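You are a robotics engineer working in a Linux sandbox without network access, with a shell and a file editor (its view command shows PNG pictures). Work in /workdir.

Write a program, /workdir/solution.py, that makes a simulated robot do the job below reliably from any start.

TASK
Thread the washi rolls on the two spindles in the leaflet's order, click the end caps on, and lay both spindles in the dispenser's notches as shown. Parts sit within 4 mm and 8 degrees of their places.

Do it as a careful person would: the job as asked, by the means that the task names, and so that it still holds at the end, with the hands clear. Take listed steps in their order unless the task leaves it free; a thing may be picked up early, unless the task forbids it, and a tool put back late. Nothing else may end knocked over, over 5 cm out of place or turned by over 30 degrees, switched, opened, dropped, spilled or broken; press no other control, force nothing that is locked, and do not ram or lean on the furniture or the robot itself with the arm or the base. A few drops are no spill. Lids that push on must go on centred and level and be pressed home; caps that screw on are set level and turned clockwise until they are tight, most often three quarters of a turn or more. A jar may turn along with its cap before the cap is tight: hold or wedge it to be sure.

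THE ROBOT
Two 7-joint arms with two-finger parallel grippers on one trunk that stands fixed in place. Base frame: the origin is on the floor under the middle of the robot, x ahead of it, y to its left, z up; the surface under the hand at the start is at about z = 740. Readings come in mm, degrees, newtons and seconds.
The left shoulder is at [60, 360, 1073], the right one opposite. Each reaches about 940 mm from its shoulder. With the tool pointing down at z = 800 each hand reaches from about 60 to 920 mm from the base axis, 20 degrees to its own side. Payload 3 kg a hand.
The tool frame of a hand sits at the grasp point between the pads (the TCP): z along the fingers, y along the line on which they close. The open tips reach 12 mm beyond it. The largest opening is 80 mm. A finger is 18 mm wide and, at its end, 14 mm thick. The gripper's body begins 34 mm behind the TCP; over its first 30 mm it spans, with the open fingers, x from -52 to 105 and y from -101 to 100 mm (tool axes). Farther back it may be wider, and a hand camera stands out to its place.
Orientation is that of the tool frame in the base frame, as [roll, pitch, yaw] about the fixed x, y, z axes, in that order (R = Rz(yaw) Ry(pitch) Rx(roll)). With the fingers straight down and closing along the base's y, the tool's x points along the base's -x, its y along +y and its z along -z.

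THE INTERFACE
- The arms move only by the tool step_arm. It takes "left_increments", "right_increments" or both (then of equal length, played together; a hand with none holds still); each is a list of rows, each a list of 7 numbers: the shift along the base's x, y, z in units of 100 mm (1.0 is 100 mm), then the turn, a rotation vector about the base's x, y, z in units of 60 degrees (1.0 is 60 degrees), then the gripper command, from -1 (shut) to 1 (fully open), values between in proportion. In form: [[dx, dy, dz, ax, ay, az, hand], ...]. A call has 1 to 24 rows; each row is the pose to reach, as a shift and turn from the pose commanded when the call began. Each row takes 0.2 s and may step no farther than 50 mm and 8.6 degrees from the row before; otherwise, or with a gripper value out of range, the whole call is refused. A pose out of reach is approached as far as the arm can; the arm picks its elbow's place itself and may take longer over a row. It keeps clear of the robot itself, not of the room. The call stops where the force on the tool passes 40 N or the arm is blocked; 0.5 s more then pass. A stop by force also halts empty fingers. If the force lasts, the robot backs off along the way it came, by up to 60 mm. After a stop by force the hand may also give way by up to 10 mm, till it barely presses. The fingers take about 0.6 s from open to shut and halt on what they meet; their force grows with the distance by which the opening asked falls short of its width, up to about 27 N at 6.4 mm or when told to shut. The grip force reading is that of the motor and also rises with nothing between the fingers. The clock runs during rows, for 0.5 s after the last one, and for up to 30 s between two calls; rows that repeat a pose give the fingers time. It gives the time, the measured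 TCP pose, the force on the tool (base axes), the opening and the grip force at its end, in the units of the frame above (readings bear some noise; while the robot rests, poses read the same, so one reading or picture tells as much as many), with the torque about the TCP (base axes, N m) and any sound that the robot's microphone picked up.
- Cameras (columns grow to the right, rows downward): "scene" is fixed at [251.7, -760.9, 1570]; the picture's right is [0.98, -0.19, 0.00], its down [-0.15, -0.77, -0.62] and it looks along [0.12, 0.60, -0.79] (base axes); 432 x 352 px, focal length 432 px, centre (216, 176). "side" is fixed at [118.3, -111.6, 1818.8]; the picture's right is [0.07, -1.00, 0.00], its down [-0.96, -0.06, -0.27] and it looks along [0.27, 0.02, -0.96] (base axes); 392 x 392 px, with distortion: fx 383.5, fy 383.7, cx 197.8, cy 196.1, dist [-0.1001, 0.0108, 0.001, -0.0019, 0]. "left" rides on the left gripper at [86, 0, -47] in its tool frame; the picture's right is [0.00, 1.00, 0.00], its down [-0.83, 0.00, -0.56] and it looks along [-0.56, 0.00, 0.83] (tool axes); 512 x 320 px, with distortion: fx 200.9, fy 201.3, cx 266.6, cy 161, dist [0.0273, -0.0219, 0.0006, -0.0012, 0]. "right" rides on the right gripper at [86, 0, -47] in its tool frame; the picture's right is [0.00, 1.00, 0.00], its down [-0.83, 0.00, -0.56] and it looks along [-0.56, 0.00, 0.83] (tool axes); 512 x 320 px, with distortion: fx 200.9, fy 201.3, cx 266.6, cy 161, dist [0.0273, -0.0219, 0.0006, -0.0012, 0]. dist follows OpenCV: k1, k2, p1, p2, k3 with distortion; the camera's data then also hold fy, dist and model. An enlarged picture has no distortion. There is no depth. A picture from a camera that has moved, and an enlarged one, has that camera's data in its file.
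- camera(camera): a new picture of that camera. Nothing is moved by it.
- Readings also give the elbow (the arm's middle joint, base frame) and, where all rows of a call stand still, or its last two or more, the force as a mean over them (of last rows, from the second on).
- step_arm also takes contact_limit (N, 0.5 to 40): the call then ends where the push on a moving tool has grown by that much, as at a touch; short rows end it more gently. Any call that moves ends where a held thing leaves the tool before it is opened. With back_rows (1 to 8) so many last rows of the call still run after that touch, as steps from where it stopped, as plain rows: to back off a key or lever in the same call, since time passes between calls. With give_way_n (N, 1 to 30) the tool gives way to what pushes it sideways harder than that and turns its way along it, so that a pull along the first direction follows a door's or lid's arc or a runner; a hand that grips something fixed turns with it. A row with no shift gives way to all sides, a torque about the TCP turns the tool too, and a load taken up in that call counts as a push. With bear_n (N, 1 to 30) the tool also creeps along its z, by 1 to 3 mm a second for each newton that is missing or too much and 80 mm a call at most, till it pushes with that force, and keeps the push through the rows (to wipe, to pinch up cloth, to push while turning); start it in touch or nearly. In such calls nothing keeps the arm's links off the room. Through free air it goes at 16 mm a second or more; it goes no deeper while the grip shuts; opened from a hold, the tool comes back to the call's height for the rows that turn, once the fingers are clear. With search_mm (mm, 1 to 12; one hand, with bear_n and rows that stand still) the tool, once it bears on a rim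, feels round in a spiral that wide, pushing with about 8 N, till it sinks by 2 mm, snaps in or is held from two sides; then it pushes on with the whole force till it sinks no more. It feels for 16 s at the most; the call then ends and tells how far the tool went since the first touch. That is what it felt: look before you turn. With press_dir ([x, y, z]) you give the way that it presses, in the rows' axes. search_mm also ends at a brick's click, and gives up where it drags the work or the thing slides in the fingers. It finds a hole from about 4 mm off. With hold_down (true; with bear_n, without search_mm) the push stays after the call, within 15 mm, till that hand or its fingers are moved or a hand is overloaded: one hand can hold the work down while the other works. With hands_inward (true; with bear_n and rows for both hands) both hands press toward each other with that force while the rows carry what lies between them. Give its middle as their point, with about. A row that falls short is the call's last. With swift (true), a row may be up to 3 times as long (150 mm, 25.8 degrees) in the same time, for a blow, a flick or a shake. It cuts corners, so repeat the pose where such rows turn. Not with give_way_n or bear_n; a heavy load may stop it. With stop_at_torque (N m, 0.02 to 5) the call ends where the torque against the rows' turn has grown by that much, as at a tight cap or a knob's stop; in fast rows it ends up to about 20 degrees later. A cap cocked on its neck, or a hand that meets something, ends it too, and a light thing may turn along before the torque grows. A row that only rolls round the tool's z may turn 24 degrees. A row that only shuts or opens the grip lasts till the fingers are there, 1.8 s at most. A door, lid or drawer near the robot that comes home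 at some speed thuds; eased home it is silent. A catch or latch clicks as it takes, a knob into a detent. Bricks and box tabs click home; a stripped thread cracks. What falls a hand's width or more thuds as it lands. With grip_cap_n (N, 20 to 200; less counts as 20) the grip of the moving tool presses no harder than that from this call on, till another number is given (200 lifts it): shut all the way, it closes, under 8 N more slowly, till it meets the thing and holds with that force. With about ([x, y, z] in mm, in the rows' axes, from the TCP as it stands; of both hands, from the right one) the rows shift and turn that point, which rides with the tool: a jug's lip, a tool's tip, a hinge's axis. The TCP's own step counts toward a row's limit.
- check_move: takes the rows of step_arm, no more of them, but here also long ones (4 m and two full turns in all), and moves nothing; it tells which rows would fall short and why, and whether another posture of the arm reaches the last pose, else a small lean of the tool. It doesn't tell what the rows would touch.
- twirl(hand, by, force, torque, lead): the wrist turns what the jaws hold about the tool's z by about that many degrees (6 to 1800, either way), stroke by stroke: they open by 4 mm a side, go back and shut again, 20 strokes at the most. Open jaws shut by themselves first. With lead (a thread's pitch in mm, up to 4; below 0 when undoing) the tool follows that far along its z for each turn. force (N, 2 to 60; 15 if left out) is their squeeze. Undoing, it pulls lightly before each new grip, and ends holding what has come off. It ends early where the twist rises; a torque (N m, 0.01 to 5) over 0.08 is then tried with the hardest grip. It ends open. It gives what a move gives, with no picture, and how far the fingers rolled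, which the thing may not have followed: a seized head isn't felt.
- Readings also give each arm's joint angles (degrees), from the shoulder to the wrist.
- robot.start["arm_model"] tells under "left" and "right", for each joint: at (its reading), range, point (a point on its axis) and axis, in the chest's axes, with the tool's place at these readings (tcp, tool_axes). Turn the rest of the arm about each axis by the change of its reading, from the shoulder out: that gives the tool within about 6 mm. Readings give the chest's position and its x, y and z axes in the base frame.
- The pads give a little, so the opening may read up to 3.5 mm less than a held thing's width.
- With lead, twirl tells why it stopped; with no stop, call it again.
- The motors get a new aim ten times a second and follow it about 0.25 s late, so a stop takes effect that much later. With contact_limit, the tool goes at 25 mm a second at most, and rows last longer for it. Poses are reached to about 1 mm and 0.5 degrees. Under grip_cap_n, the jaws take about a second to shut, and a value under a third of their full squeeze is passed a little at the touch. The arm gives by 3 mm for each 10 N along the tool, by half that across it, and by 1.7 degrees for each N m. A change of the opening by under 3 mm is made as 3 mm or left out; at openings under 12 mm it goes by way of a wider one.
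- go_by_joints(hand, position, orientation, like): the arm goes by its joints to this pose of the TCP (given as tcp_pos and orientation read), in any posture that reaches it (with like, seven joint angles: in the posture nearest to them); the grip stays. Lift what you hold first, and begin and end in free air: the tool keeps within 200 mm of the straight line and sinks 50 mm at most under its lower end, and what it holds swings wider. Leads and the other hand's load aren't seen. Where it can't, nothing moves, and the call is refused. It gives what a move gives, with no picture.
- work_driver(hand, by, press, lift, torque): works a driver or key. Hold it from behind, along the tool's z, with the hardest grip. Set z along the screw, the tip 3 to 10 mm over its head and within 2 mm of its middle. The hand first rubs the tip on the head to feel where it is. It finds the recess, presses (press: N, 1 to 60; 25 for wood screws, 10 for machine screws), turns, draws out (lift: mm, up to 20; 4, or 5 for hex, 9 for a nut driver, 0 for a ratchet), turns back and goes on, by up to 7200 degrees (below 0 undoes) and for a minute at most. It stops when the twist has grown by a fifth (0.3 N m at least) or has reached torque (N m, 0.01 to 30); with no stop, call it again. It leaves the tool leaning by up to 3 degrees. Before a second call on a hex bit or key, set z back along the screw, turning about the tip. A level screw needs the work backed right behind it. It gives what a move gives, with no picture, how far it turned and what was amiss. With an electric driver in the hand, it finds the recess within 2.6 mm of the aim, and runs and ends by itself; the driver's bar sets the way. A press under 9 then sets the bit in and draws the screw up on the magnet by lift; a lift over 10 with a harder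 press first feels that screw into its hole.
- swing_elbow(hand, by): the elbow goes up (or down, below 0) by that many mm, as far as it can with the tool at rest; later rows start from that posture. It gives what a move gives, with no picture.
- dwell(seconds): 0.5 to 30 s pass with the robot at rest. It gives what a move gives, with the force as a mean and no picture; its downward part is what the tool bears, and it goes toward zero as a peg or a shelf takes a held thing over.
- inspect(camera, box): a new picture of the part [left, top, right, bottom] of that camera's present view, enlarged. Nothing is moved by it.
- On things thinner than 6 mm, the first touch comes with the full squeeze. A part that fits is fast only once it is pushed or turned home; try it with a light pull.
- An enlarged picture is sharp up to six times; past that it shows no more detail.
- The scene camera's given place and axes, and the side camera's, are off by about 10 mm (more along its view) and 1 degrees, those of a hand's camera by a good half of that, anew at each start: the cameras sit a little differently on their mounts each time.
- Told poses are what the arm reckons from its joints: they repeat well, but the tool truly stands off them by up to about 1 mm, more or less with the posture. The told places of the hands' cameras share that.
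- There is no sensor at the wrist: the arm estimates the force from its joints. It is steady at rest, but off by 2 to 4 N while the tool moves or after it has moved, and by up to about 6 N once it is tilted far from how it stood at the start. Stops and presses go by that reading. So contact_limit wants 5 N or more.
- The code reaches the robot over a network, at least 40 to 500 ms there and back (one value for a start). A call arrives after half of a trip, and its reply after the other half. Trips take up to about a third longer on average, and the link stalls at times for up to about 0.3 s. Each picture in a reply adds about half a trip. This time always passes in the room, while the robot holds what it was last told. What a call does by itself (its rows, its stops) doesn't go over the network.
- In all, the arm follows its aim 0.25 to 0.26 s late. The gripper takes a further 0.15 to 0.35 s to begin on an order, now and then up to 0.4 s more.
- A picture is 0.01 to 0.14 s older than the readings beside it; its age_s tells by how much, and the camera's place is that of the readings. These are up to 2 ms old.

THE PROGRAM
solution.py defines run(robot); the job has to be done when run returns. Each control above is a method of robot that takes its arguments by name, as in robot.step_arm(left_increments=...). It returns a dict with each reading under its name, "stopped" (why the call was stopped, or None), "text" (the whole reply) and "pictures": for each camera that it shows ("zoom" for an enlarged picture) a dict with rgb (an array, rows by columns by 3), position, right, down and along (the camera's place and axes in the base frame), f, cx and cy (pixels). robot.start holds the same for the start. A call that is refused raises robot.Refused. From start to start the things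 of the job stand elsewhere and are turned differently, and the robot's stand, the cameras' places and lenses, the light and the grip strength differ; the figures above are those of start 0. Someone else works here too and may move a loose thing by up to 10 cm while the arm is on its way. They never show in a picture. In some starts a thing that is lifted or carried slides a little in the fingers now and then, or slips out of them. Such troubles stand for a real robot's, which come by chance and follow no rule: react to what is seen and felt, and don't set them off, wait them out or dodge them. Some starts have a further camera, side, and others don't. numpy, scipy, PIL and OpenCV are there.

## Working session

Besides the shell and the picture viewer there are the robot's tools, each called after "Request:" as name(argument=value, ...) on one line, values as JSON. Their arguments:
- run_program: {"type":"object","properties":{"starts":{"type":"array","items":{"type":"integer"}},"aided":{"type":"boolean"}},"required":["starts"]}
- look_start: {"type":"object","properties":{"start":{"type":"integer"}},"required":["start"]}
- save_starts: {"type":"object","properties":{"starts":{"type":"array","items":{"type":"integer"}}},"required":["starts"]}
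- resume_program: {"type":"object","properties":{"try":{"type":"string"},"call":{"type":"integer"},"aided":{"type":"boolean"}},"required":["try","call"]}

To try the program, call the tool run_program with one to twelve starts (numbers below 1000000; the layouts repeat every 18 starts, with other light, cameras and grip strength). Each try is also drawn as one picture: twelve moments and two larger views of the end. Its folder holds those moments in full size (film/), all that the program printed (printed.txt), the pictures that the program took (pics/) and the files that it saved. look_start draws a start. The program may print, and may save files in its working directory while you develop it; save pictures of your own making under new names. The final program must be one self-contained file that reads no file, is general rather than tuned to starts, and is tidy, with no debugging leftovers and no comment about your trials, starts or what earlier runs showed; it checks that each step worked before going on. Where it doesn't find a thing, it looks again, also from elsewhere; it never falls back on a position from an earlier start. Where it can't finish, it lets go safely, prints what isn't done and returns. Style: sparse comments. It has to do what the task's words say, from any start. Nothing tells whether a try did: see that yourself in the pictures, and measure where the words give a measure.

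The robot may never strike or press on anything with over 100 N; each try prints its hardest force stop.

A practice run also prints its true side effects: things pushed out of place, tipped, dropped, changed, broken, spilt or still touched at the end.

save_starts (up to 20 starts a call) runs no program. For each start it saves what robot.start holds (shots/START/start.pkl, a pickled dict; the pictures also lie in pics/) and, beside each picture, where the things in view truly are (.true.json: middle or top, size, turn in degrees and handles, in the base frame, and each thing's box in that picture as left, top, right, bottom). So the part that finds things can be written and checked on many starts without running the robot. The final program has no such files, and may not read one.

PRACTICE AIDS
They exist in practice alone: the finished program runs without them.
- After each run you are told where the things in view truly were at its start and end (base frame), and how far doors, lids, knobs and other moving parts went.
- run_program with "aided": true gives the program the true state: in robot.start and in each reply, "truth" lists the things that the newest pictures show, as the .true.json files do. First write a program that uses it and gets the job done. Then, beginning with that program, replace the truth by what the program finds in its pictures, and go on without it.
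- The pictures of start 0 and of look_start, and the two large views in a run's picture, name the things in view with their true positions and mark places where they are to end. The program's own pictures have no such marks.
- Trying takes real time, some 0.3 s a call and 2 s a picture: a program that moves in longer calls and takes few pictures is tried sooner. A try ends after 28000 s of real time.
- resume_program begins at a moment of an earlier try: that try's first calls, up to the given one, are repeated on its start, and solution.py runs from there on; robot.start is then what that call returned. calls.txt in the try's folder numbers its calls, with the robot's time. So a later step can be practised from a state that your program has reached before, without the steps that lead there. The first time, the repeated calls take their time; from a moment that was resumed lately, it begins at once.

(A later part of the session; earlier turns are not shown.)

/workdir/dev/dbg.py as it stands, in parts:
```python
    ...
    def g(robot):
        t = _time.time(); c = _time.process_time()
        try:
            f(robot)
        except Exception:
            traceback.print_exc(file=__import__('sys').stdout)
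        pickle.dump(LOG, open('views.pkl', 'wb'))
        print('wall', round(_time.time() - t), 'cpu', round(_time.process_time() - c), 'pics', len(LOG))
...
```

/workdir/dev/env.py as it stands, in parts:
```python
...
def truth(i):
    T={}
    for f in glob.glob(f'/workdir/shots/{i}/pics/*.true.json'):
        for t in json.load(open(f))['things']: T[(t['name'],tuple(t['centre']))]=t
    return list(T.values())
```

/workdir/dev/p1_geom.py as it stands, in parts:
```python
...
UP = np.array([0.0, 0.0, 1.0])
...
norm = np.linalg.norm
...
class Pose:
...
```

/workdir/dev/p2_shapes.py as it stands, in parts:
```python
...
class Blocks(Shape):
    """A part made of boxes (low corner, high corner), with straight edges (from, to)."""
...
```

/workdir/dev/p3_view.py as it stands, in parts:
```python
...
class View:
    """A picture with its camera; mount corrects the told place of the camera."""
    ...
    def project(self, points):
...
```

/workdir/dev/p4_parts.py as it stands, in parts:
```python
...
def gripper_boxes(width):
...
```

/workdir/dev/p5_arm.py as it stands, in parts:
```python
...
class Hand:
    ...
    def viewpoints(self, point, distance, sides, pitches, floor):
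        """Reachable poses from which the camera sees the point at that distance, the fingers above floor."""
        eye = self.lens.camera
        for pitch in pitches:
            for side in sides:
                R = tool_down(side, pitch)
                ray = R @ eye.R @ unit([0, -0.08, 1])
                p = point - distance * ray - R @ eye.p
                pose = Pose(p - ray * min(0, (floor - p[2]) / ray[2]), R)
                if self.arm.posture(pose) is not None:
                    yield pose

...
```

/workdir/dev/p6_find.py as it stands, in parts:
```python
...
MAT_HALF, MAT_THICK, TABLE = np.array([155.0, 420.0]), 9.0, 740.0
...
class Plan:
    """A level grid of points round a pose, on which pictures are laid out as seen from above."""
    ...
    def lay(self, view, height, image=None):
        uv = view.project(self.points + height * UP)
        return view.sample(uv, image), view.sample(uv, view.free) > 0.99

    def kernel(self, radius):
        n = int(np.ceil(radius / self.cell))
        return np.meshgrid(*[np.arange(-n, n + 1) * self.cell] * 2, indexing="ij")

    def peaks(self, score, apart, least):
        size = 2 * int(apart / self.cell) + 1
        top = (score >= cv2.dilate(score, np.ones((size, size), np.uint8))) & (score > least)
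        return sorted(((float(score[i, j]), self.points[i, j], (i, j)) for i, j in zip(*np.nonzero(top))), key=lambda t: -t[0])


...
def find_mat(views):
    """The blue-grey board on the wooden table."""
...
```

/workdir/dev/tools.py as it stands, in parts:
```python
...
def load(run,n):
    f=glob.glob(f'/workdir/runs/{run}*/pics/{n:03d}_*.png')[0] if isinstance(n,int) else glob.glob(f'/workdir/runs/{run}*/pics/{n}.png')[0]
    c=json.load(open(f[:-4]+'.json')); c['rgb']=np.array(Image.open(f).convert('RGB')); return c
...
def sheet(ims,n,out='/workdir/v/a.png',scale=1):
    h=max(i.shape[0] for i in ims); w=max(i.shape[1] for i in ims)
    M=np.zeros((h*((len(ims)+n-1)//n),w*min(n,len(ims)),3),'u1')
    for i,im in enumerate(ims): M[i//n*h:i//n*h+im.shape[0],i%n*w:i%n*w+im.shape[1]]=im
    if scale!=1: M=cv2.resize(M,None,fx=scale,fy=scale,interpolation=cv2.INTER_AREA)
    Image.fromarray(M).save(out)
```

```bash
cd /workdir && cat dev/dbg.py dev/env.py dev/tools.py dev/t2.py dev/t1.py
```

```text
import pickle, traceback, time as _time
np.set_printoptions(precision=2, suppress=True, linewidth=170)
LOG = []
TAG = ['']
_call = Rig.call
def _logged(self, control, **a):
    r = _call(self, control, **a)
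    self.n = getattr(self, 'n', 0) + 1
    if 'time_s' in r:
        h = a.get('hand') or ('left' if 'left_increments' in a else 'right')
        extra = {k: v for k, v in r.items() if not k.startswith(('left', 'right', 'chest', 'stop')) and k not in ('text', 'pictures', 'time_s', 'truth')}
        print(f"   #{self.n} {control[:4]} {h[0]} t{r['time_s']:.0f} {r[h+'_tcp_pos']} {r[h+'_orientation']} F{r[h+'_force']} w{r[h+'_grip_width']} J{[int(j) for j in r[h+'_joint angles']]}", (r['stopped'] or '')[:130], extra or '')
    elif control in ('camera', 'inspect'):
        h = next((x for x in self.hands if x.name == a['camera']), None)
        if h:
            LOG.append(dict(tag=TAG[0], hand=h.name, n=self.n, pose=(h.pose.p, h.pose.R), width=h.width, mount=(h.mount[0].p, h.mount[0].R), zoom=control == 'inspect', truth=r.get('truth')))
        else:
            LOG.append(dict(tag='fixed', n=self.n))
        print(f"   #{self.n} pic{len(LOG)-1} {a}")
    return r
Rig.call = _logged
def wrap_run(f):
    def g(robot):
        t = _time.time(); c = _time.process_time()
        try:
            f(robot)
        except Exception:
            traceback.print_exc(file=__import__('sys').stdout)
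        pickle.dump(LOG, open('views.pkl', 'wb'))
        print('wall', round(_time.time() - t), 'cpu', round(_time.process_time() - c), 'pics', len(LOG))
    return g
import sys; sys.path.insert(0,'/workdir/dev')
from tools import *
for _f in sorted(glob.glob('/workdir/dev/p[0-9]_*.py')): exec(compile(open(_f).read(),_f,'exec'))
np.set_printoptions(precision=2,suppress=True,linewidth=170)
def shot(i): return pickle.load(open(f'/workdir/shots/{i}/start.pkl','rb'))
def truth(i):
    T={}
    for f in glob.glob(f'/workdir/shots/{i}/pics/*.true.json'):
        for t in json.load(open(f))['things']: T[(t['name'],tuple(t['centre']))]=t
    return list(T.values())
import json,glob,os,sys,pickle,numpy as np,cv2
from PIL import Image
def load(run,n):
    f=glob.glob(f'/workdir/runs/{run}*/pics/{n:03d}_*.png')[0] if isinstance(n,int) else glob.glob(f'/workdir/runs/{run}*/pics/{n}.png')[0]
    c=json.load(open(f[:-4]+'.json')); c['rgb']=np.array(Image.open(f).convert('RGB')); return c
def draw(view,items,s=1,col=(255,0,255)):
    im=cv2.resize(view.rgb.astype('u1'),None,fx=s,fy=s,interpolation=cv2.INTER_CUBIC)
    for shape,pose in items:
        p,t,k=shape.outline(pose.inv()(view.camera.p))
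        for u,v in view.project(pose(p)): cv2.circle(im,(int(((u+.5)*s-.5)*16),int(((v+.5)*s-.5)*16)),14,col,-1,cv2.LINE_AA,4)
    return im
def sheet(ims,n,out='/workdir/v/a.png',scale=1):
    h=max(i.shape[0] for i in ims); w=max(i.shape[1] for i in ims)
    M=np.zeros((h*((len(ims)+n-1)//n),w*min(n,len(ims)),3),'u1')
    for i,im in enumerate(ims): M[i//n*h:i//n*h+im.shape[0],i%n*w:i%n*w+im.shape[1]]=im
    if scale!=1: M=cv2.resize(M,None,fx=scale,fy=scale,interpolation=cv2.INTER_AREA)
    Image.fromarray(M).save(out)
def run(robot):
    rig=Rig(robot)
    mat,q=find_mat([View(robot.start['pictures'][c]) for c in('scene','left','right')])
    def park(h,s):
        h.rise(1100); h.travel(Pose([430,mat.p[1]+s*400,1130],tool_down(180)))
    park(rig.hands[1],-1)
    for h,s in zip(rig.hands,(1,-1)):
        h.rise(1000)
        for k,(x,y,ds) in enumerate([(0,200,0),(-40,330,0),(70,90,0),(-70,40,0)]):
            P=mat([x,s*y,0])
            h.travel(next(h.viewpoints(P,330,[180+ds],[30,20,10,0,-10],910)))
            TAG[0]='survey'; h.picture(); TAG[0]='tile'; h.zoom(P,135)
            if k==0:
                rolls=[np.array(t['centre']) for t in rig.call('camera',camera=h.name)['truth'] if 'roll' in t['name'] and not t['tilt']]
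                Q=min(rolls,key=lambda c:norm(c[:2]-[520,mat.p[1]+s*200]))+[0,0,8]
                print('target',Q)
                TAG[0]='calib'; h.zoom(Q,45)
                a=h.inward(Q)
                for side,pitches,d in [(0,[0,10,20],200),(75,[30,20,10,0],200),(75,[-10,0,10],320),(-75,[30,20,10,0],300),(-75,[-10,0,10],200)]:
                    g=next(h.viewpoints(Q,d,[a+side,a+side*.7],pitches,900),None)
                    if g: h.travel(g); h.zoom(Q,45)
                    else: print('no view')
        park(h,s)
run=wrap_run(run)
def run(robot):
    rig=Rig(robot); L,H=rig.hands
    H.mount[0]=Pose([-3.54,.52,-13.22],Rotation.from_rotvec([-.2,.28,-.05],degrees=True).as_matrix())
    L.move(Pose([430,450,1130],tool_down(180)))
    Z=749.7
    def up(z): H.move(Pose([*H.pose.p[:2],z],H.pose.R))
    def inhand(shape,guess,sig=(3,1,3,5,5,5)):
        v=H.zoom(guess([[0,0,0],[0,0,shape.length]]),shape.radius+6)
        p,s=fit([v],shape,guess,sig,(4,2,1,.8)); print('inhand',(H.pose.inv()*p).p,H.pose.R.T@p.axis*57,s); return H.pose.inv()*p
    sp=Pose([517.3,-401.3,Z]); st=Pose([407.2,-194.55,Z])
    H.opening=50
    H.move(Pose(sp([0,0,160]),tool_down(180)))
    g=Pose(sp([0,0,86]),tool_down(180))
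    H.move(g.moved([0,0,35])); H.settle(g.moved([0,0,35])); H.move(g,10); H.settle(g); H.grip(0); print(rig.reply['text'])
    rel=H.pose.inv()*sp
    up(Z+86+60); rel=inhand(SPINDLE,H.pose*rel)
    def hold(rel,target): 
        now=H.pose*rel; R=swing(now.axis,target.axis)@H.pose.R
        return Pose(target.p-R@rel.p,R)
    H.move(hold(rel,st.moved([0,0,60]))); H.move(hold(rel,st.moved([0,0,18])))
    rel=inhand(SPINDLE,H.pose*rel)
    v=H.zoom(st.p,30); s2,s=fit([v],SOCKET,st,(3,3,1,.3,.3,1),(2,1,.8),[(SPINDLE,H.pose*rel)]); print(s2.p,s)
    H.move(hold(rel,s2.moved([0,0,15])));H.settle(hold(rel,s2.moved([0,0,15])))
    H.move(hold(rel,s2.moved([0,0,-1])),3,contact_limit=8); print((H.pose*rel).p)
    H.grip(50); up(Z+160)
    sp=st
    for i,(P,yaw,pitch) in enumerate([([334.9,-131,Z],235,0),([429,-441,Z],180,0),([519,-498,Z],180,20),([596,-285,Z],180,0)]):
        o=Pose(P); H.opening=62
        H.move(Pose(o([0,0,160]),tool_down(yaw,pitch)))
        v=H.zoom(o.p,35); o,s=fit([v],ROLL,o,(5,5,1,.5,.5,1)); print('roll',o.p,s)
        R=tool_down(yaw,pitch); g=Pose(o([0,0,10.5+pitch*.13])-3*R[:,2],R)
        H.move(g.moved([0,0,25])); H.move(g,10); H.grip(0); rel=H.pose.inv()*o
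        up(Z+150); H.move(Pose(sp([0,0,150]),tool_down(180,pitch)))
        rel=inhand(ROLL,H.pose*rel)
        v=H.zoom(sp([[0,0,117],[0,0,10]]),24); sp,s=fit([v],SPINDLE,sp,(1,1,1,1,1,1),(2,1,.8),[(ROLL,H.pose*rel)]+[(ROLL,sp.moved([0,0,17+15*k])) for k in range(i)]); print('sp',sp.p,sp([0,0,117]),s)
        H.move(hold(rel,sp*Pose([0,0,100])),20); H.settle(hold(rel,sp*Pose([0,0,100])))
        H.move(hold(rel,sp*Pose([0,0,72])),5,contact_limit=8)
        H.grip(60); up(Z+150)
        o=sp*Pose([0,0,17+15*i]); v=H.zoom(o.p,45); o,s=fit([v],ROLL,o,(2,2,3,2,2,1),(3,2,1,.8),[(SPINDLE,sp)]); print('seat',sp.inv()(o.p),s)
    o=Pose([315.3,-370,Z]); R=tool_down(178,20); print(H.arm.posture(Pose(o.p,R)),H.arm.posture(H.pose))
    H.move(Pose(o([0,0,160]),R))
    v=H.zoom(o.p,35); o,s=fit([v],CAP,o,(5,5,1,.5,.5,1)); print('cap',o.p,s)
    g=Pose(o([0,0,13])-3*R[:,2],R)
    H.move(g.moved([0,0,25])); H.move(g,10); H.grip(0); rel=H.pose.inv()*o
    up(Z+150); H.move(Pose(sp([0,0,150]),tool_down(180,20)))
    rel=inhand(CAP,H.pose*rel)
    v=H.zoom(sp([[0,0,117],[0,0,80]]),24); sp,s=fit([v],SPINDLE,sp,(1,1,1,1,1,1),(2,1,.8),[(CAP,H.pose*rel)]+[(ROLL,sp.moved([0,0,17+15*k])) for k in range(4)]); print('sp',sp.p,sp([0,0,117]),s)
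    H.move(hold(rel,sp*Pose([0,0,120])),20); H.settle(hold(rel,sp*Pose([0,0,120])))
    H.move(hold(rel,sp*Pose([0,0,93])),3,contact_limit=8); print(sp.inv()((H.pose*rel).p))
    for k in range(8):
        H.move(H.pose.moved([0,0,-1.5]),3); print(sp.inv()((H.pose*rel).p))
        if H.reading('force')[2]>28: break
    rel=inhand(CAP,H.pose*rel); print(sp.inv()((H.pose*rel).p))
    H.grip(60); up(Z+150)
    o=sp*Pose([0,0,94]); v=H.zoom(o.p,45); o,s=fit([v],CAP,o,(2,2,3,2,2,1),(3,2,1,.8),[(SPINDLE,sp)]); print('seat',sp.inv()(o.p),s)
```

View /workdir/start0/pics/000_scene.png

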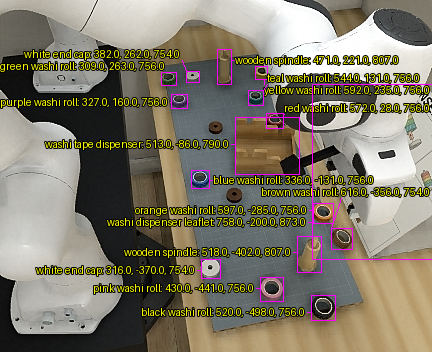

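```bash
cd /workdir && cat runs/006_start0/printed.txt | cut -c1-200; ls runs/006_start0 runs/006_start0/pics; cat mont.py; cat dev/meas3.py; cat shots/0/pics/000_scene.true.json | head -c 2500
```

```text
   #1 step r t1 [522.9, -416.0, 1099.7] [180.0, 0.0, -179.9] F[-1.4, 2.1, 0.2] w80.0 J[-6, -15, 0, 131, 0, 64, -6]  
   #2 step r t2 [429.8, -473.2, 1129.7] [179.9, 0.1, -179.9] F[-3.4, 1.8, 1.3] w80.0 J[-10, -31, -5, 140, -3, 70, -14]  
   #3 step l t4 [504.0, 124.8, 994.9] [179.9, -30.0, 180.0] F[0.8, -0.4, -0.3] w80.0 J[18, 13, 5, 110, 10, 83, 20]  
   #4 pic0 {'camera': 'left'}
   #5 pic1 {'camera': 'left', 'box': [134, 62, 398, 227]}
   #6 pic2 {'camera': 'left'}
target [544. 131. 764.]
   #7 pic3 {'camera': 'left', 'box': [223, 175, 315, 232]}
   #8 step l t6 [538.4, 133.1, 882.6] [-179.8, 0.2, 154.8] F[-0.6, -0.4, -1.0] w80.0 J[19, 14, 6, 131, -2, 34, 1]  
   #9 pic4 {'camera': 'left', 'box': [189, 95, 343, 191]}
   #10 step l t9 [578.3, 170.6, 860.1] [-179.7, -30.1, -130.4] F[0.1, -1.1, -1.0] w80.0 J[10, 26, 2, 115, 30, 57, 41]  
   #11 pic5 {'camera': 'left', 'box': [186, 95, 347, 196]}
   #12 step l t11 [473.0, 46.2, 979.0] [-179.7, 10.1, -130.2] F[1.3, -0.3, -0.6] w80.0 J[36, 1, 3, 131, -13, 47, 98]  
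   #13 pic6 {'camera': 'left', 'box': [221, 116, 312, 173]}
   #14 step l t16 [532.8, 78.2, 979.4] [179.7, -30.1, 79.6] F[-0.4, -0.6, -0.1] w80.0 J[30, 14, 8, 113, -30, 70, -46]  
   #15 pic7 {'camera': 'left', 'box': [217, 114, 314, 175]}
   #16 step l t18 [546.6, 153.2, 873.2] [179.9, 10.0, 79.5] F[0.5, -1.8, -0.3] w80.0 J[8, 15, 13, 132, 12, 31, -90]  
   #17 pic8 {'camera': 'left', 'box': [187, 94, 347, 194]}
   #18 step l t21 [463.5, 254.9, 994.5] [179.8, -29.9, -179.7] F[3.1, -2.5, -0.1] w80.0 J[12, 0, 0, 127, 5, 81, 9]  
   #19 pic9 {'camera': 'left'}
   #20 pic10 {'camera': 'left', 'box': [133, 62, 398, 227]}
   #21 step l t24 [574.0, 14.5, 994.2] [179.7, -29.9, -179.9] F[1.0, 0.8, 0.1] w80.0 J[25, 33, 4, 79, 11, 92, 28]  
   #22 pic11 {'camera': 'left'}
   #23 pic12 {'camera': 'left', 'box': [133, 61, 398, 227]}
   #24 step l t25 [434.2, -34.1, 994.6] [179.8, -29.8, -179.9] F[2.2, 1.5, 0.8] w80.0 J[31, 17, 9, 105, 16, 80, 35]  
   #25 pic13 {'camera': 'left'}
   #26 pic14 {'camera': 'left', 'box': [133, 61, 398, 227]}
   #27 step l t27 [433.9, -34.5, 1100.3] [179.8, -29.9, -179.9] F[0.9, -0.8, 0.2] w80.0 J[30, 12, 9, 96, 16, 94, 38]  
   #28 step l t30 [430.0, 326.0, 1129.6] [-179.6, -0.3, 179.6] F[1.0, -1.0, 1.1] w80.0 J[14, -34, -8, 142, -4, 71, 9]  
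   #29 step r t32 [502.7, -276.1, 994.5] [-179.7, -29.9, 179.9] F[1.2, 1.4, 0.5] w80.0 J[0, 6, 8, 119, 3, 83, 8]  
   #30 pic15 {'camera': 'right'}
   #31 pic16 {'camera': 'right', 'box': [135, 62, 400, 227]}
   #32 pic17 {'camera': 'right'}
target [ 597. -285.  764.]
   #33 pic18 {'camera': 'right', 'box': [213, 206, 308, 266]}
   #34 step r t35 [590.2, -286.8, 879.4] [179.8, -0.2, -172.0] F[-1.4, 1.4, 0.5] w80.0 J[0, 15, 7, 130, -3, 34, 2]  
   #35 pic19 {'camera': 'right', 'box': [189, 97, 343, 194]}
   #36 step r t38 [604.4, -232.9, 858.9] [179.9, -30.0, -96.9] F[-0.8, 2.6, 1.7] w80.0 J[10, 27, 10, 113, -36, 60, -38]  
   #37 pic20 {'camera': 'right', 'box': [185, 93, 347, 194]}
   #38 step r t40 [583.8, -394.7, 978.8] [-179.5, 10.4, -96.8] F[1.4, 1.4, 1.9] w80.0 J[-18, 2, 12, 130, 13, 47, -98]  
   #39 pic21 {'camera': 'right', 'box': [221, 115, 312, 171]}
   #40 step r t44 [617.1, -334.2, 979.3] [-179.9, -29.9, 112.5] F[0.9, -1.4, 2.2] w80.0 J[-11, 15, 6, 112, 26, 69, 49]  
   #41 pic22 {'camera': 'right', 'box': [218, 114, 315, 174]}
   #42 step r t46 [587.7, -265.2, 871.0] [179.8, 9.9, 113.0] F[-1.5, 1.3, 0.9] w80.0 J[11, 16, 0, 131, -18, 31, 93]  
   #43 pic23 {'camera': 'right', 'box': [185, 94, 346, 195]}
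   #44 step r t49 [463.1, -405.6, 994.7] [179.8, -30.1, -179.9] F[1.6, 0.8, 2.5] w80.0 J[-7, 0, 2, 128, -2, 82, -4]  
   #45 pic24 {'camera': 'right'}
   #46 pic25 {'camera': 'right', 'box': [134, 62, 398, 227]}
   #47 step r t52 [573.2, -163.9, 993.9] [-179.9, -30.3, 179.9] F[1.1, 2.6, 0.8] w80.0 J[4, 23, 15, 97, 4, 89, 19]  
   #48 pic26 {'camera': 'right'}
   #49 pic27 {'camera': 'right', 'box': [134, 62, 398, 228]}
   #50 step r t53 [432.5, -114.9, 993.7] [-179.9, -30.0, 179.9] F[-1.0, 3.0, 1.7] w80.0 J[8, 4, 19, 123, 12, 79, 23]  
   #51 pic28 {'camera': 'right'}
   #52 pic29 {'camera': 'right', 'box': [134, 62, 399, 228]}
   #53 step r t55 [432.7, -114.8, 1100.3] [-179.9, -29.9, 179.9] F[1.7, 2.5, 0.9] w80.0 J[7, -2, 19, 114, 13, 94, 24]  
   #54 step r t58 [430.0, -473.7, 1129.9] [-179.8, -0.1, -179.9] F[-0.7, 2.4, 1.5] w80.0 J[-9, -30, -6, 140, -3, 70, -14]  
wall 42 cpu 1 pics 30
runs/006_start0:
calls.txt
film
film.png
pics
printed.txt
solution.py
views.pkl

runs/006_start0/pics:
000_left.json
000_left.png
000_right.json
000_right.png
000_scene.json
000_scene.png
000_side.json
000_side.png
004_left.json
004_left.png
005_zoom.json
005_zoom.png
006_left.json
006_left.png
007_zoom.json
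007_zoom.png
010_zoom.json
010_zoom.png
012_zoom.json
012_zoom.png
014_zoom.json
014_zoom.png
017_zoom.json
017_zoom.png
019_zoom.json
019_zoom.png
022_left.json
022_left.png
023_zoom.json
023_zoom.png
025_left.json
025_left.png
026_zoom.json
026_zoom.png
028_left.json
028_left.png
029_zoom.json
029_zoom.png
035_right.json
035_right.png
036_zoom.json
036_zoom.png
037_right.json
037_right.png
038_zoom.json
038_zoom.png
040_zoom.json
040_zoom.png
043_zoom.json
043_zoom.png
045_zoom.json
045_zoom.png
048_zoom.json
048_zoom.png
050_zoom.json
050_zoom.png
052_right.json
052_right.png
053_zoom.json
053_zoom.png
056_right.json
056_right.png
057_zoom.json
057_zoom.png
059_right.json
059_right.png
060_zoom.json
060_zoom.png
import sys
from PIL import Image
def mont(files,out,n=3,scale=1):
    ims=[Image.open(f).convert('RGB') for f in files]
    if scale!=1: ims=[i.resize((int(i.width*scale),int(i.height*scale)),Image.LANCZOS) for i in ims]
    w=max(i.width for i in ims);h=max(i.height for i in ims)
    M=Image.new('RGB',(w*min(n,len(ims)),h*((len(ims)+n-1)//n)))
    for i,im in enumerate(ims): M.paste(im,(i%n*w,i//n*h))
    M.save(out)
if __name__=='__main__':
    mont(sys.argv[4:],sys.argv[1],int(sys.argv[2]),float(sys.argv[3]))
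import sys; sys.path.insert(0,'/workdir/dev')
from tools import *
PIXEL=0.5
for f in ['p1_geom','p2_shapes','p3_view']: exec(open(f'/workdir/dev/{f}.py').read())
np.set_printoptions(precision=2,suppress=True,linewidth=150)
mount=[Pose([0,0,0])]
def roll(q): return Round([(q[0],22.5,0,q[2])],[(q[0],q[2],1),(q[1],q[2],-1),(22.5,q[2],0),(22.5,0,0)])
def stand(q): return Round([(q[0],q[1],0,q[2])],[(q[0],q[2],0),(q[1],q[2],0),(q[1],0,0)])
RV=[View(load('004',n),mount) for n in [6,9,13,16,20,23,27,30,34]]
SV=[View(load('004',n),mount) for n in [5,8,12,15,19,22,26,29,33]]
qr=np.array([15.3,17,15.]); qs=np.array([5.5,19,12.])
pr=[];ps=[]
for V,sh,p0,out in [(RV,roll(qr),[336,-131,749],pr),(SV,stand(qs),[410,-186,749],ps)]:
  for v in V:
    best=max((fit([v],sh,Pose(np.array(p0)+[dx,dy,0]),[20,20,10,1,1,1],(8,6,4,3,1.5,.8)) for dx in(-6,0,6) for dy in(-6,0,6)),key=lambda t:t[1])
    print(best[0].p,best[1]); out.append(best[0])
sheet([draw(v,[(roll(qr),p)]) for v,p in zip(RV[:3],pr)]+[draw(v,[(stand(qs),p)]) for v,p in zip(SV[:3],ps)],3)
def res(x):
    m=Pose(x[:3],Rotation.from_rotvec(x[3:6],degrees=True).as_matrix())
    r=[]
    for V,P,t in[(RV,pr,x[6:9]),(SV,ps,x[9:12])]:
        for v,p in zip(V,P):
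            a=v.told.inv()(p.p); b=(v.told*m).inv()(t); d=a/norm(a); e=a-b
            r+=list(e-d*(e@d)*.9)
    return np.array(r)
s=least_squares(res,np.r_[np.zeros(6),336,-131,749,410,-186,749]); print(s.x,s.fun.std(),abs(s.fun).max())
np.save('/workdir/dev/m4.npy',s.x)
{"time_s": 0.0, "things": [{"name": "washi tape dispenser", "centre": [513.0, -86.0, 790.0], "size": [115.0, 150.0, 82.0], "yaw": 77.0, "tilt": 0, "foot_top_z": [749.0, 831.0], "box": [235, 117, 299, 174]}, {"name": "wooden spindle", "centre": [471.0, 221.0, 807.0], "size": [40.0, 40.0, 117.0], "yaw": -151.0, "tilt": 0, "foot_top_z": [749.0, 866.0], "box": [217, 49, 231, 84]}, {"name": "red washi roll", "centre": [572.0, 28.0, 756.0], "size": [45.0, 45.0, 15.0], "yaw": -89.0, "tilt": 0, "foot_top_z": [749.0, 764.0], "box": [266, 113, 283, 128]}, {"name": "orange washi roll", "centre": [597.0, -285.0, 756.0], "size": [45.0, 45.0, 15.0], "yaw": 57.0, "tilt": 0, "foot_top_z": [749.0, 764.0], "box": [313, 203, 333, 223]}, {"name": "yellow washi roll", "centre": [592.0, 235.0, 756.0], "size": [45.0, 45.0, 15.0], "yaw": -48.0, "tilt": 0, "foot_top_z": [749.0, 764.0], "box": [255, 66, 267, 79]}, {"name": "green washi roll", "centre": [309.0, 263.0, 756.0], "size": [45.0, 45.0, 15.0], "yaw": 110.0, "tilt": 0, "foot_top_z": [749.0, 764.0], "box": [161, 72, 176, 85]}, {"name": "teal washi roll", "centre": [544.0, 131.0, 756.0], "size": [45.0, 45.0, 15.0], "yaw": -161.0, "tilt": 0, "foot_top_z": [749.0, 764.0], "box": [248, 90, 263, 105]}, {"name": "wooden spindle", "centre": [518.0, -402.0, 807.0], "size": [40.0, 40.0, 117.0], "yaw": 41.0, "tilt": 0, "foot_top_z": [749.0, 866.0], "box": [297, 236, 321, 272]}, {"name": "blue washi roll", "centre": [336.0, -131.0, 756.0], "size": [45.0, 45.0, 15.0], "yaw": -47.0,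 "tilt": 0, "foot_top_z": [749.0, 764.0], "box": [191, 170, 209, 188]}, {"name": "purple washi roll", "centre": [327.0, 160.0, 756.0], "size": [45.0, 45.0, 15.0], "yaw": 95.0, "tilt": 0, "foot_top_z": [749.0, 764.0], "box": [171, 94, 187, 108]}, {"name": "pink washi roll", "centre": [430.0, -441.0, 756.0], "size": [45.0, 45.0, 15.0], "yaw": -152.0, "tilt": 0, "foot_top_z": [749.0, 764.0], "box": [260, 277, 283, 301]}, {"name": "brown washi roll", "centre": [616.0, -356.0, 754.0], "size": [45.0, 45.0, 15.0], "yaw": 19.0, "tilt": 19, "foot_top_z": [738.0, 771.0], "box": [331, 228, 352, 249]}, {"name": "black washi roll", "centre": [520.0, -498.0, 756.0], "size": [45.0, 45.0, 15.0], "yaw": 159.0, "tilt": 0, "foot_top_z": [749.0, 764.0], "box": [311, 295, 335, 320]}, {"name": "white end cap", "centre": [382.0, 262.0, 754.0], "size": [40.0, 38.0, 10.0], "yaw": -34.0, "tilt": 0, "foot_top_z": [749.0, 759.0], "box": [186, 71, 199, 82]}, {"name": "white end cap", "cen
```

```bash
cd /workdir && python3 mont.py v/a.png 3 1 runs/006_start0/pics/{004_left,005_zoom,022_left,023_zoom,025_left,026_zoom,010_zoom,012_zoom,014_zoom}.png
```

```text
(no output)
```

View /workdir/v/a.png

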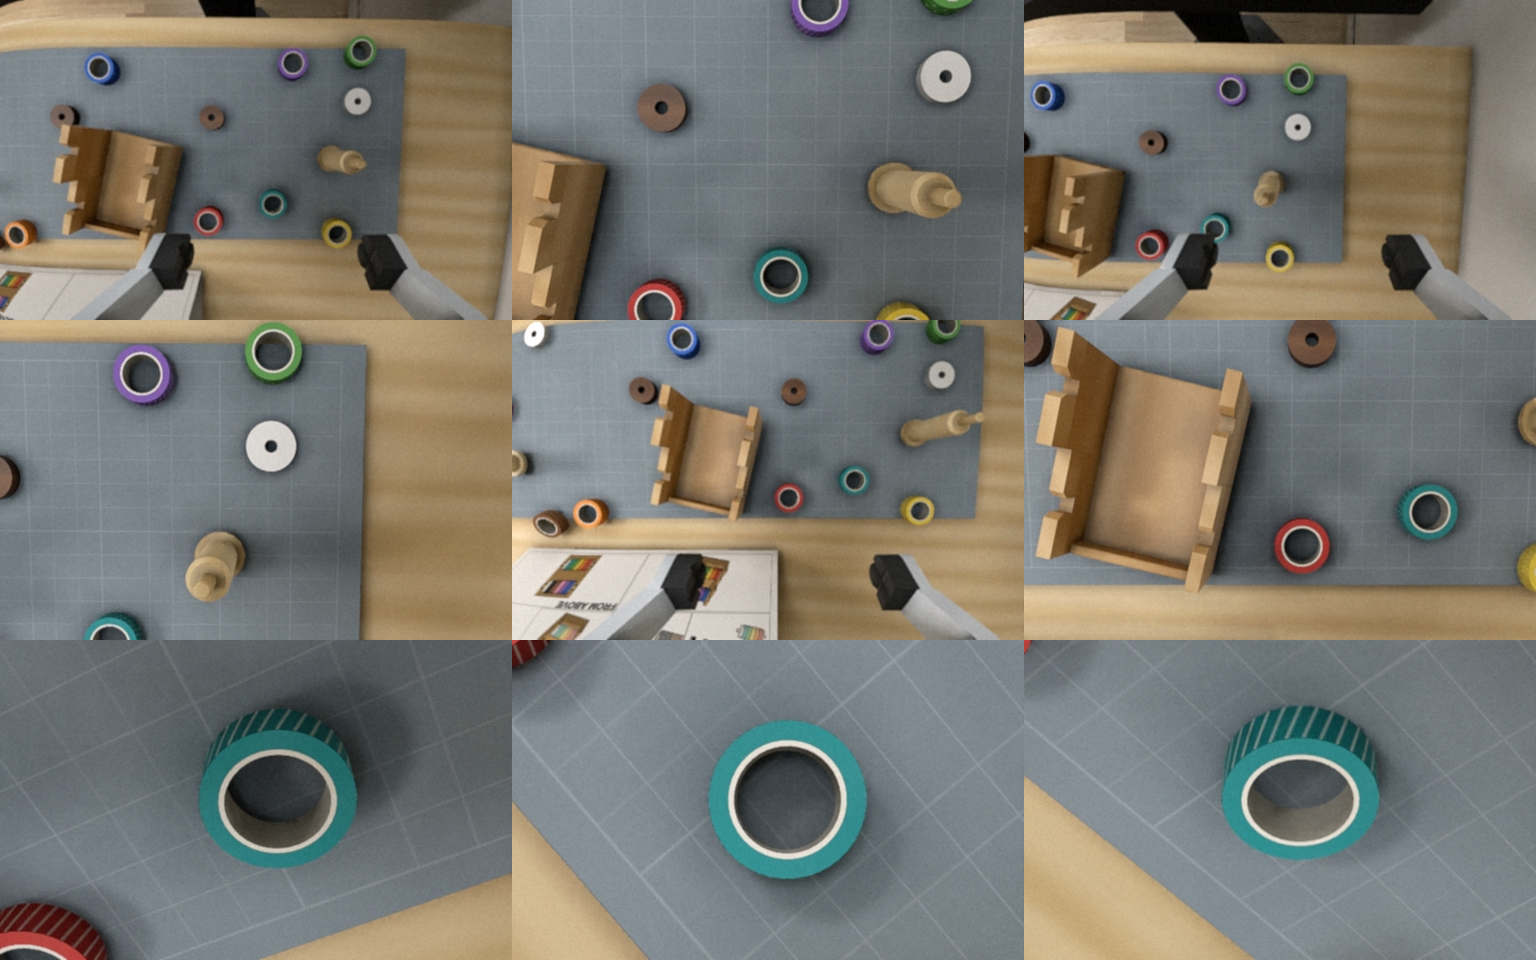

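```bash
cd /workdir && ls runs/003_start0/pics/*.png runs/002_start0/pics/*.png | xargs -n1 basename | tr '\n' ' '; cat runs/003_start0/calls.txt | cut -c1-120 | head -30; cat runs/002_start0/calls.txt | cut -c1-120 | head; python3 mont.py v/a.png 6 0.5 runs/003_start0/pics/0[0-9][0-9]_zoom.png runs/002_start0/pics/0[0-9][0-9]_zoom.png
```

```text
000_left.png 000_right.png 000_scene.png 000_side.png 001_zoom.png 002_zoom.png 003_zoom.png 004_zoom.png 005_zoom.png 006_zoom.png 007_zoom.png 008_zoom.png 009_zoom.png 000_left.png 000_right.png 000_scene.png 000_side.png 002_right.png 006_zoom.png 008_zoom.png 009_zoom.png 010_zoom.png 011_zoom.png 015_zoom.png 016_right.png 020_zoom.png 021_zoom.png 023_zoom.png 025_zoom.png 026_zoom.png 028_zoom.png 1 1.6 s step_arm
2 1.6 s camera
3 3.7 s step_arm
4 5.3 s step_arm
5 5.4 s inspect
6 9.0 s step_arm
7 9.1 s inspect
8 9.2 s inspect
9 9.3 s inspect
10 9.4 s inspect
11 10.9 s step_arm
12 12.2 s step_arm
13 12.3 s inspect
14 12.5 s camera
15 14.5 s step_arm
16 15.9 s step_arm
17 16.0 s inspect
18 16.1 s inspect
19 17.9 s step_arm
20 18.1 s inspect
21 20.7 s step_arm
22 20.8 s inspect
23 20.9 s inspect
24 21.1 s inspect
1 0.1 s inspect
2 0.2 s inspect
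3 0.3 s inspect
4 0.4 s inspect
5 0.6 s inspect
6 0.7 s inspect
7 0.8 s inspect
8 0.9 s inspect
9 1.1 s inspect
```

View /workdir/v/a.png

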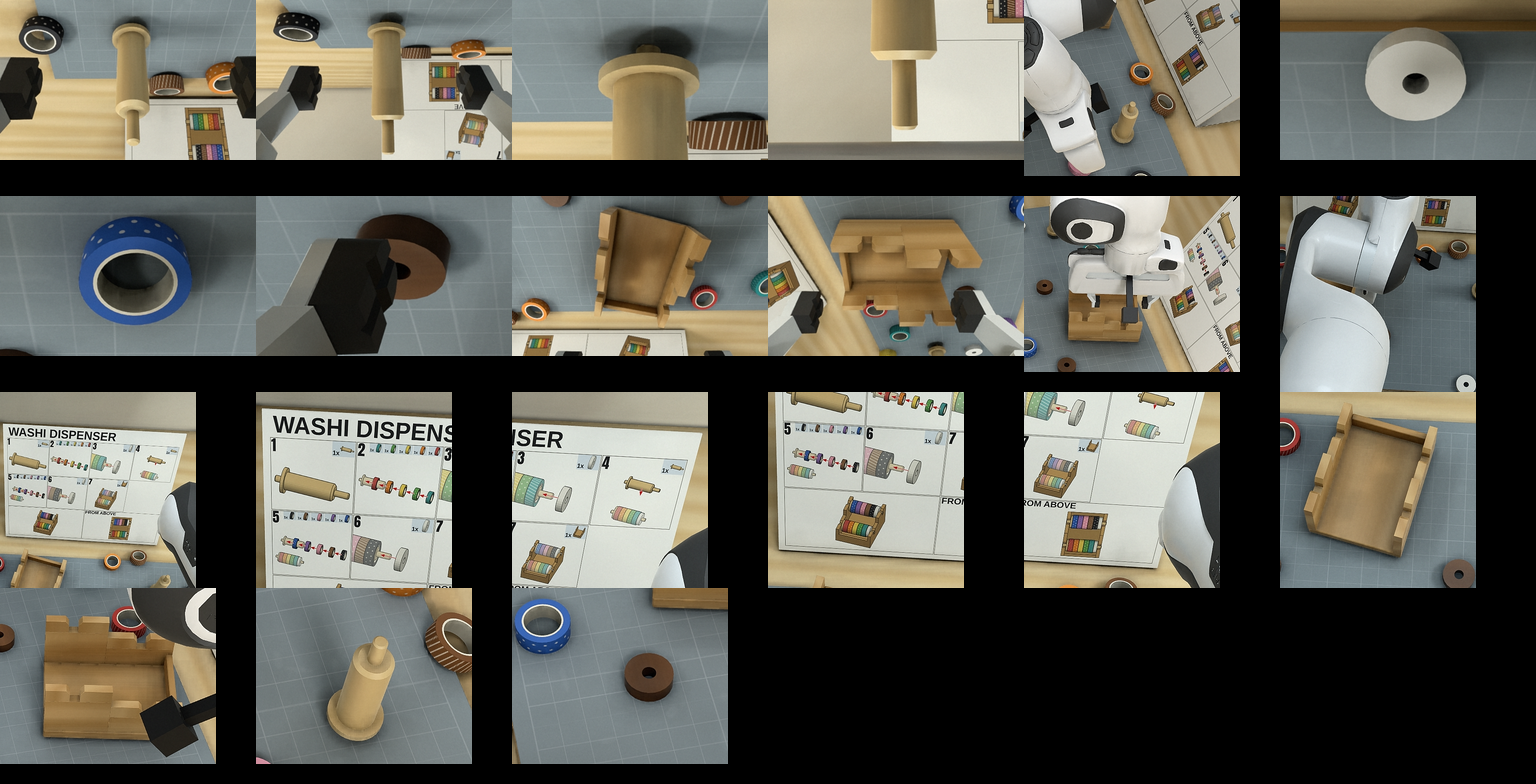

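```bash
cd /workdir && sed -i 's/pose = Pose(p - ray \* min(0, (floor - p\[2\]) \/ ray\[2\]), R)/pose = Pose(p + ray * min(0, (floor - p[2]) \/ ray[2]), R)/' dev/p5_arm.py && grep -n "floor - p" dev/p5_arm.py
cat >> dev/env.py <<'EOF'
def rundir(run): return sorted(glob.glob(f'/workdir/runs/{run}*'))[0]
class Log:
    """pictures of a run as Views"""
    def __init__(s,run):
        s.dir=rundir(run); s.meta=pickle.load(open(s.dir+'/views.pkl','rb'))
        s.files=[f for f in sorted(glob.glob(s.dir+'/pics/*.png'),key=lambda f:int(os.path.basename(f).split('_')[0])) if not os.path.basename(f).startswith('000')]
    def pic(s,k):
        f=s.files[k] if isinstance(k,int) else f'{s.dir}/pics/000_{k}.png'
        c=json.load(open(f[:-4]+'.json')); c['rgb']=np.array(Image.open(f).convert('RGB')); return c
    def view(s,k,mount=None):
        m=s.meta[k]; g=gripper_boxes(m['width'])
        return View(s.pic(k),mount or [Pose(*m['mount'])],[(Blocks(g[5:]+g[:1]),Pose(*m['pose']))])
    def tagged(s,tag,hand=None): return [k for k,m in enumerate(s.meta) if m['tag']==tag and (hand is None or m['hand']==hand)]
EOF
cat > dev/t_disc.py <<'EOF'
exec(open('/workdir/dev/env.py').read())
import time
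def disc_score(plan, view, height=14):
    image, ok = plan.lay(view, height)
    image = np.sqrt(image + 8)
    gx, gy = (cv2.Sobel(image, cv2.CV_32F, *d, scale=1 / 8 / plan.cell) for d in ((0, 1), (1, 0)))
    ok = cv2.erode(ok.astype(np.uint8), np.ones((3, 3), np.uint8))
    weight = ok / ((gx * gx + gy * gy).sum(2) + 0.3 ** 2)
    cos, sin = weight * (gx * gx - gy * gy).sum(2), weight * 2 * (gx * gy).sum(2)
    x, y = plan.kernel(26)
    r, a = np.hypot(x, y), 2 * np.arctan2(y, x)
    def ring(radius):
        k = np.exp(-0.5 * ((r - radius) / 0.9) ** 2); k/=k.sum()
        return sum(cv2.filter2D(f.astype(np.float32), -1, (k * w).astype(np.float32)) for f, w in ((cos, np.cos(a)), (sin, np.sin(a))))
    return np.maximum(ring(22) + ring(15.7), ring(19.5) + ring(5.4)) / 2
ims=[]
for run,st in(('006_start0',0),('006_start4',4)):
    L=Log(run); mat,q=find_mat([View(L.pic(c)) for c in('scene','left','right')])
    T=truth(st)
    plan=Plan(mat,MAT_HALF+130,1.5)
    for k in L.tagged('survey'):
        t=time.time(); v=L.view(k,[Pose([0,0,0])]); s=disc_score(plan,v); P=plan.peaks(s,20,0.22)
        out=[]
        for sc,p,_ in P:
            n=min(T,key=lambda t:norm(p[:2]-t['centre'][:2])); d=norm(p[:2]-n['centre'][:2])
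            out.append(f"{n['name'].split()[0][:4] if d<25 else '?'}:{sc:.2f}")
        print(run,k,round(time.time()-t,2),*out)
        im=v.rgb.astype('u1').copy()
        for sc,p,_ in P: cv2.circle(im,tuple(v.project(p+14*UP).round().astype(int).tolist()),int(sc*25),(255,0,255),1)
        ims.append(im)
sheet(ims[::2][:9],3)
EOF
python3 dev/t_disc.py
```

```text
153:                pose = Pose(p + ray * min(0, (floor - p[2]) / ray[2]), R)
006_start0 0 0.17 whit:0.93 red:0.81 oran:0.78 blue:0.78 purp:0.75 gree:0.71 teal:0.71 ?:0.71 ?:0.66 yell:0.53 ?:0.39 wood:0.32 ?:0.26 ?:0.25 ?:0.24 ?:0.24 ?:0.23
006_start0 9 0.14 whit:0.93 yell:0.81 ?:0.76 purp:0.75 blue:0.74 gree:0.71 teal:0.50 red:0.36 wood:0.34 ?:0.29 ?:0.28 ?:0.26 ?:0.26 ?:0.24 ?:0.23
006_start0 11 0.13 whit:0.93 whit:0.88 yell:0.83 red:0.83 oran:0.81 ?:0.81 blue:0.80 teal:0.76 ?:0.75 purp:0.67 brow:0.52 gree:0.40 ?:0.39 ?:0.33 ?:0.32 wood:0.28 ?:0.28 wood:0.27 ?:0.27 ?:0.26 ?:0.24 ?:0.24 ?:0.24 ?:0.23 ?:0.23 ?:0.23 ?:0.22
006_start0 13 0.14 whit:0.94 whit:0.92 red:0.80 pink:0.78 blue:0.78 ?:0.77 purp:0.74 ?:0.73 gree:0.67 wood:0.44 ?:0.32 ?:0.32 ?:0.29 wood:0.29 ?:0.27 ?:0.27 ?:0.27 ?:0.24 yell:0.23 ?:0.23
006_start0 15 0.14 whit:0.93 pink:0.85 blac:0.80 red:0.78 ?:0.78 oran:0.78 blue:0.78 ?:0.76 brow:0.52 ?:0.48 ?:0.41 teal:0.34 ?:0.33 wood:0.31 ?:0.25 ?:0.24 ?:0.24 ?:0.23
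006_start0 24 0.14 whit:0.93 pink:0.84 blac:0.79 blue:0.76 ?:0.71 brow:0.53 oran:0.44 ?:0.42 ?:0.36 wood:0.30 ?:0.29 ?:0.24 ?:0.24 ?:0.23 ?:0.22 ?:0.22
006_start0 26 0.13 pink:0.86 whit:0.84 red:0.80 oran:0.79 blue:0.78 ?:0.75 ?:0.74 teal:0.71 purp:0.67 brow:0.61 ?:0.52 blac:0.48 yell:0.47 wood:0.35 ?:0.34 wood:0.33 ?:0.29 ?:0.24 ?:0.24 ?:0.24 ?:0.23
006_start0 28 0.13 whit:0.93 whit:0.92 pink:0.85 ?:0.77 blac:0.75 blue:0.73 yell:0.72 purp:0.70 ?:0.68 teal:0.60 gree:0.56 ?:0.45 wood:0.35 wood:0.34 ?:0.30 ?:0.27 ?:0.26 ?:0.26 ?:0.24 ?:0.24 ?:0.24 ?:0.23 ?:0.23
006_start4 0 0.14 whit:0.91 whit:0.88 yell:0.83 purp:0.79 red:0.77 ?:0.77 blue:0.76 brow:0.71 ?:0.70 teal:0.70 wood:0.57 gree:0.57 oran:0.56 ?:0.32 ?:0.31 wood:0.30 wood:0.29 ?:0.28 ?:0.28 ?:0.27 ?:0.27
006_start4 9 0.13 whit:0.93 yell:0.86 purp:0.77 ?:0.76 teal:0.73 gree:0.70 ?:0.57 ?:0.38 red:0.34 ?:0.30 ?:0.29 wood:0.27 ?:0.27 ?:0.26 ?:0.26 ?:0.25 oran:0.23 ?:0.22
006_start4 11 0.13 whit:0.91 whit:0.88 blue:0.83 yell:0.81 red:0.78 ?:0.78 brow:0.77 ?:0.71 teal:0.70 gree:0.62 wood:0.44 ?:0.37 ?:0.35 ?:0.33 ?:0.32 wood:0.30 ?:0.30 ?:0.26 ?:0.22
006_start4 13 0.13 whit:0.90 pink:0.87 ?:0.78 blue:0.78 oran:0.75 ?:0.73 purp:0.73 brow:0.72 red:0.72 teal:0.60 ?:0.47 blac:0.37 gree:0.35 ?:0.31 wood:0.30 ?:0.29 ?:0.28 ?:0.27 ?:0.25 ?:0.23 ?:0.23
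006_start4 15 0.13 whit:0.90 pink:0.87 blac:0.83 ?:0.80 blue:0.79 red:0.75 brow:0.73 oran:0.70 ?:0.69 ?:0.41 ?:0.36 ?:0.33 wood:0.30 ?:0.26 ?:0.26 ?:0.25 ?:0.24 ?:0.24 ?:0.23
006_start4 24 0.13 whit:0.91 pink:0.85 blac:0.81 brow:0.78 blue:0.78 ?:0.77 oran:0.55 ?:0.36 ?:0.34 ?:0.30 ?:0.23 ?:0.22 ?:0.22
006_start4 26 0.13 pink:0.90 whit:0.89 blue:0.83 yell:0.81 red:0.78 brow:0.78 ?:0.76 ?:0.66 gree:0.58 wood:0.45 ?:0.43 ?:0.40 blac:0.40 ?:0.37 wood:0.30 ?:0.29 ?:0.27 ?:0.25 ?:0.24 ?:0.23 ?:0.22
006_start4 28 0.13 pink:0.86 blue:0.77 blac:0.77 oran:0.76 yell:0.74 brow:0.72 ?:0.71 purp:0.69 ?:0.69 gree:0.58 ?:0.48 wood:0.43 ?:0.40 teal:0.39 wood:0.38 ?:0.33 ?:0.32 ?:0.28 ?:0.27 ?:0.26 ?:0.25 ?:0.24 ?:0.24 ?:0.23
```

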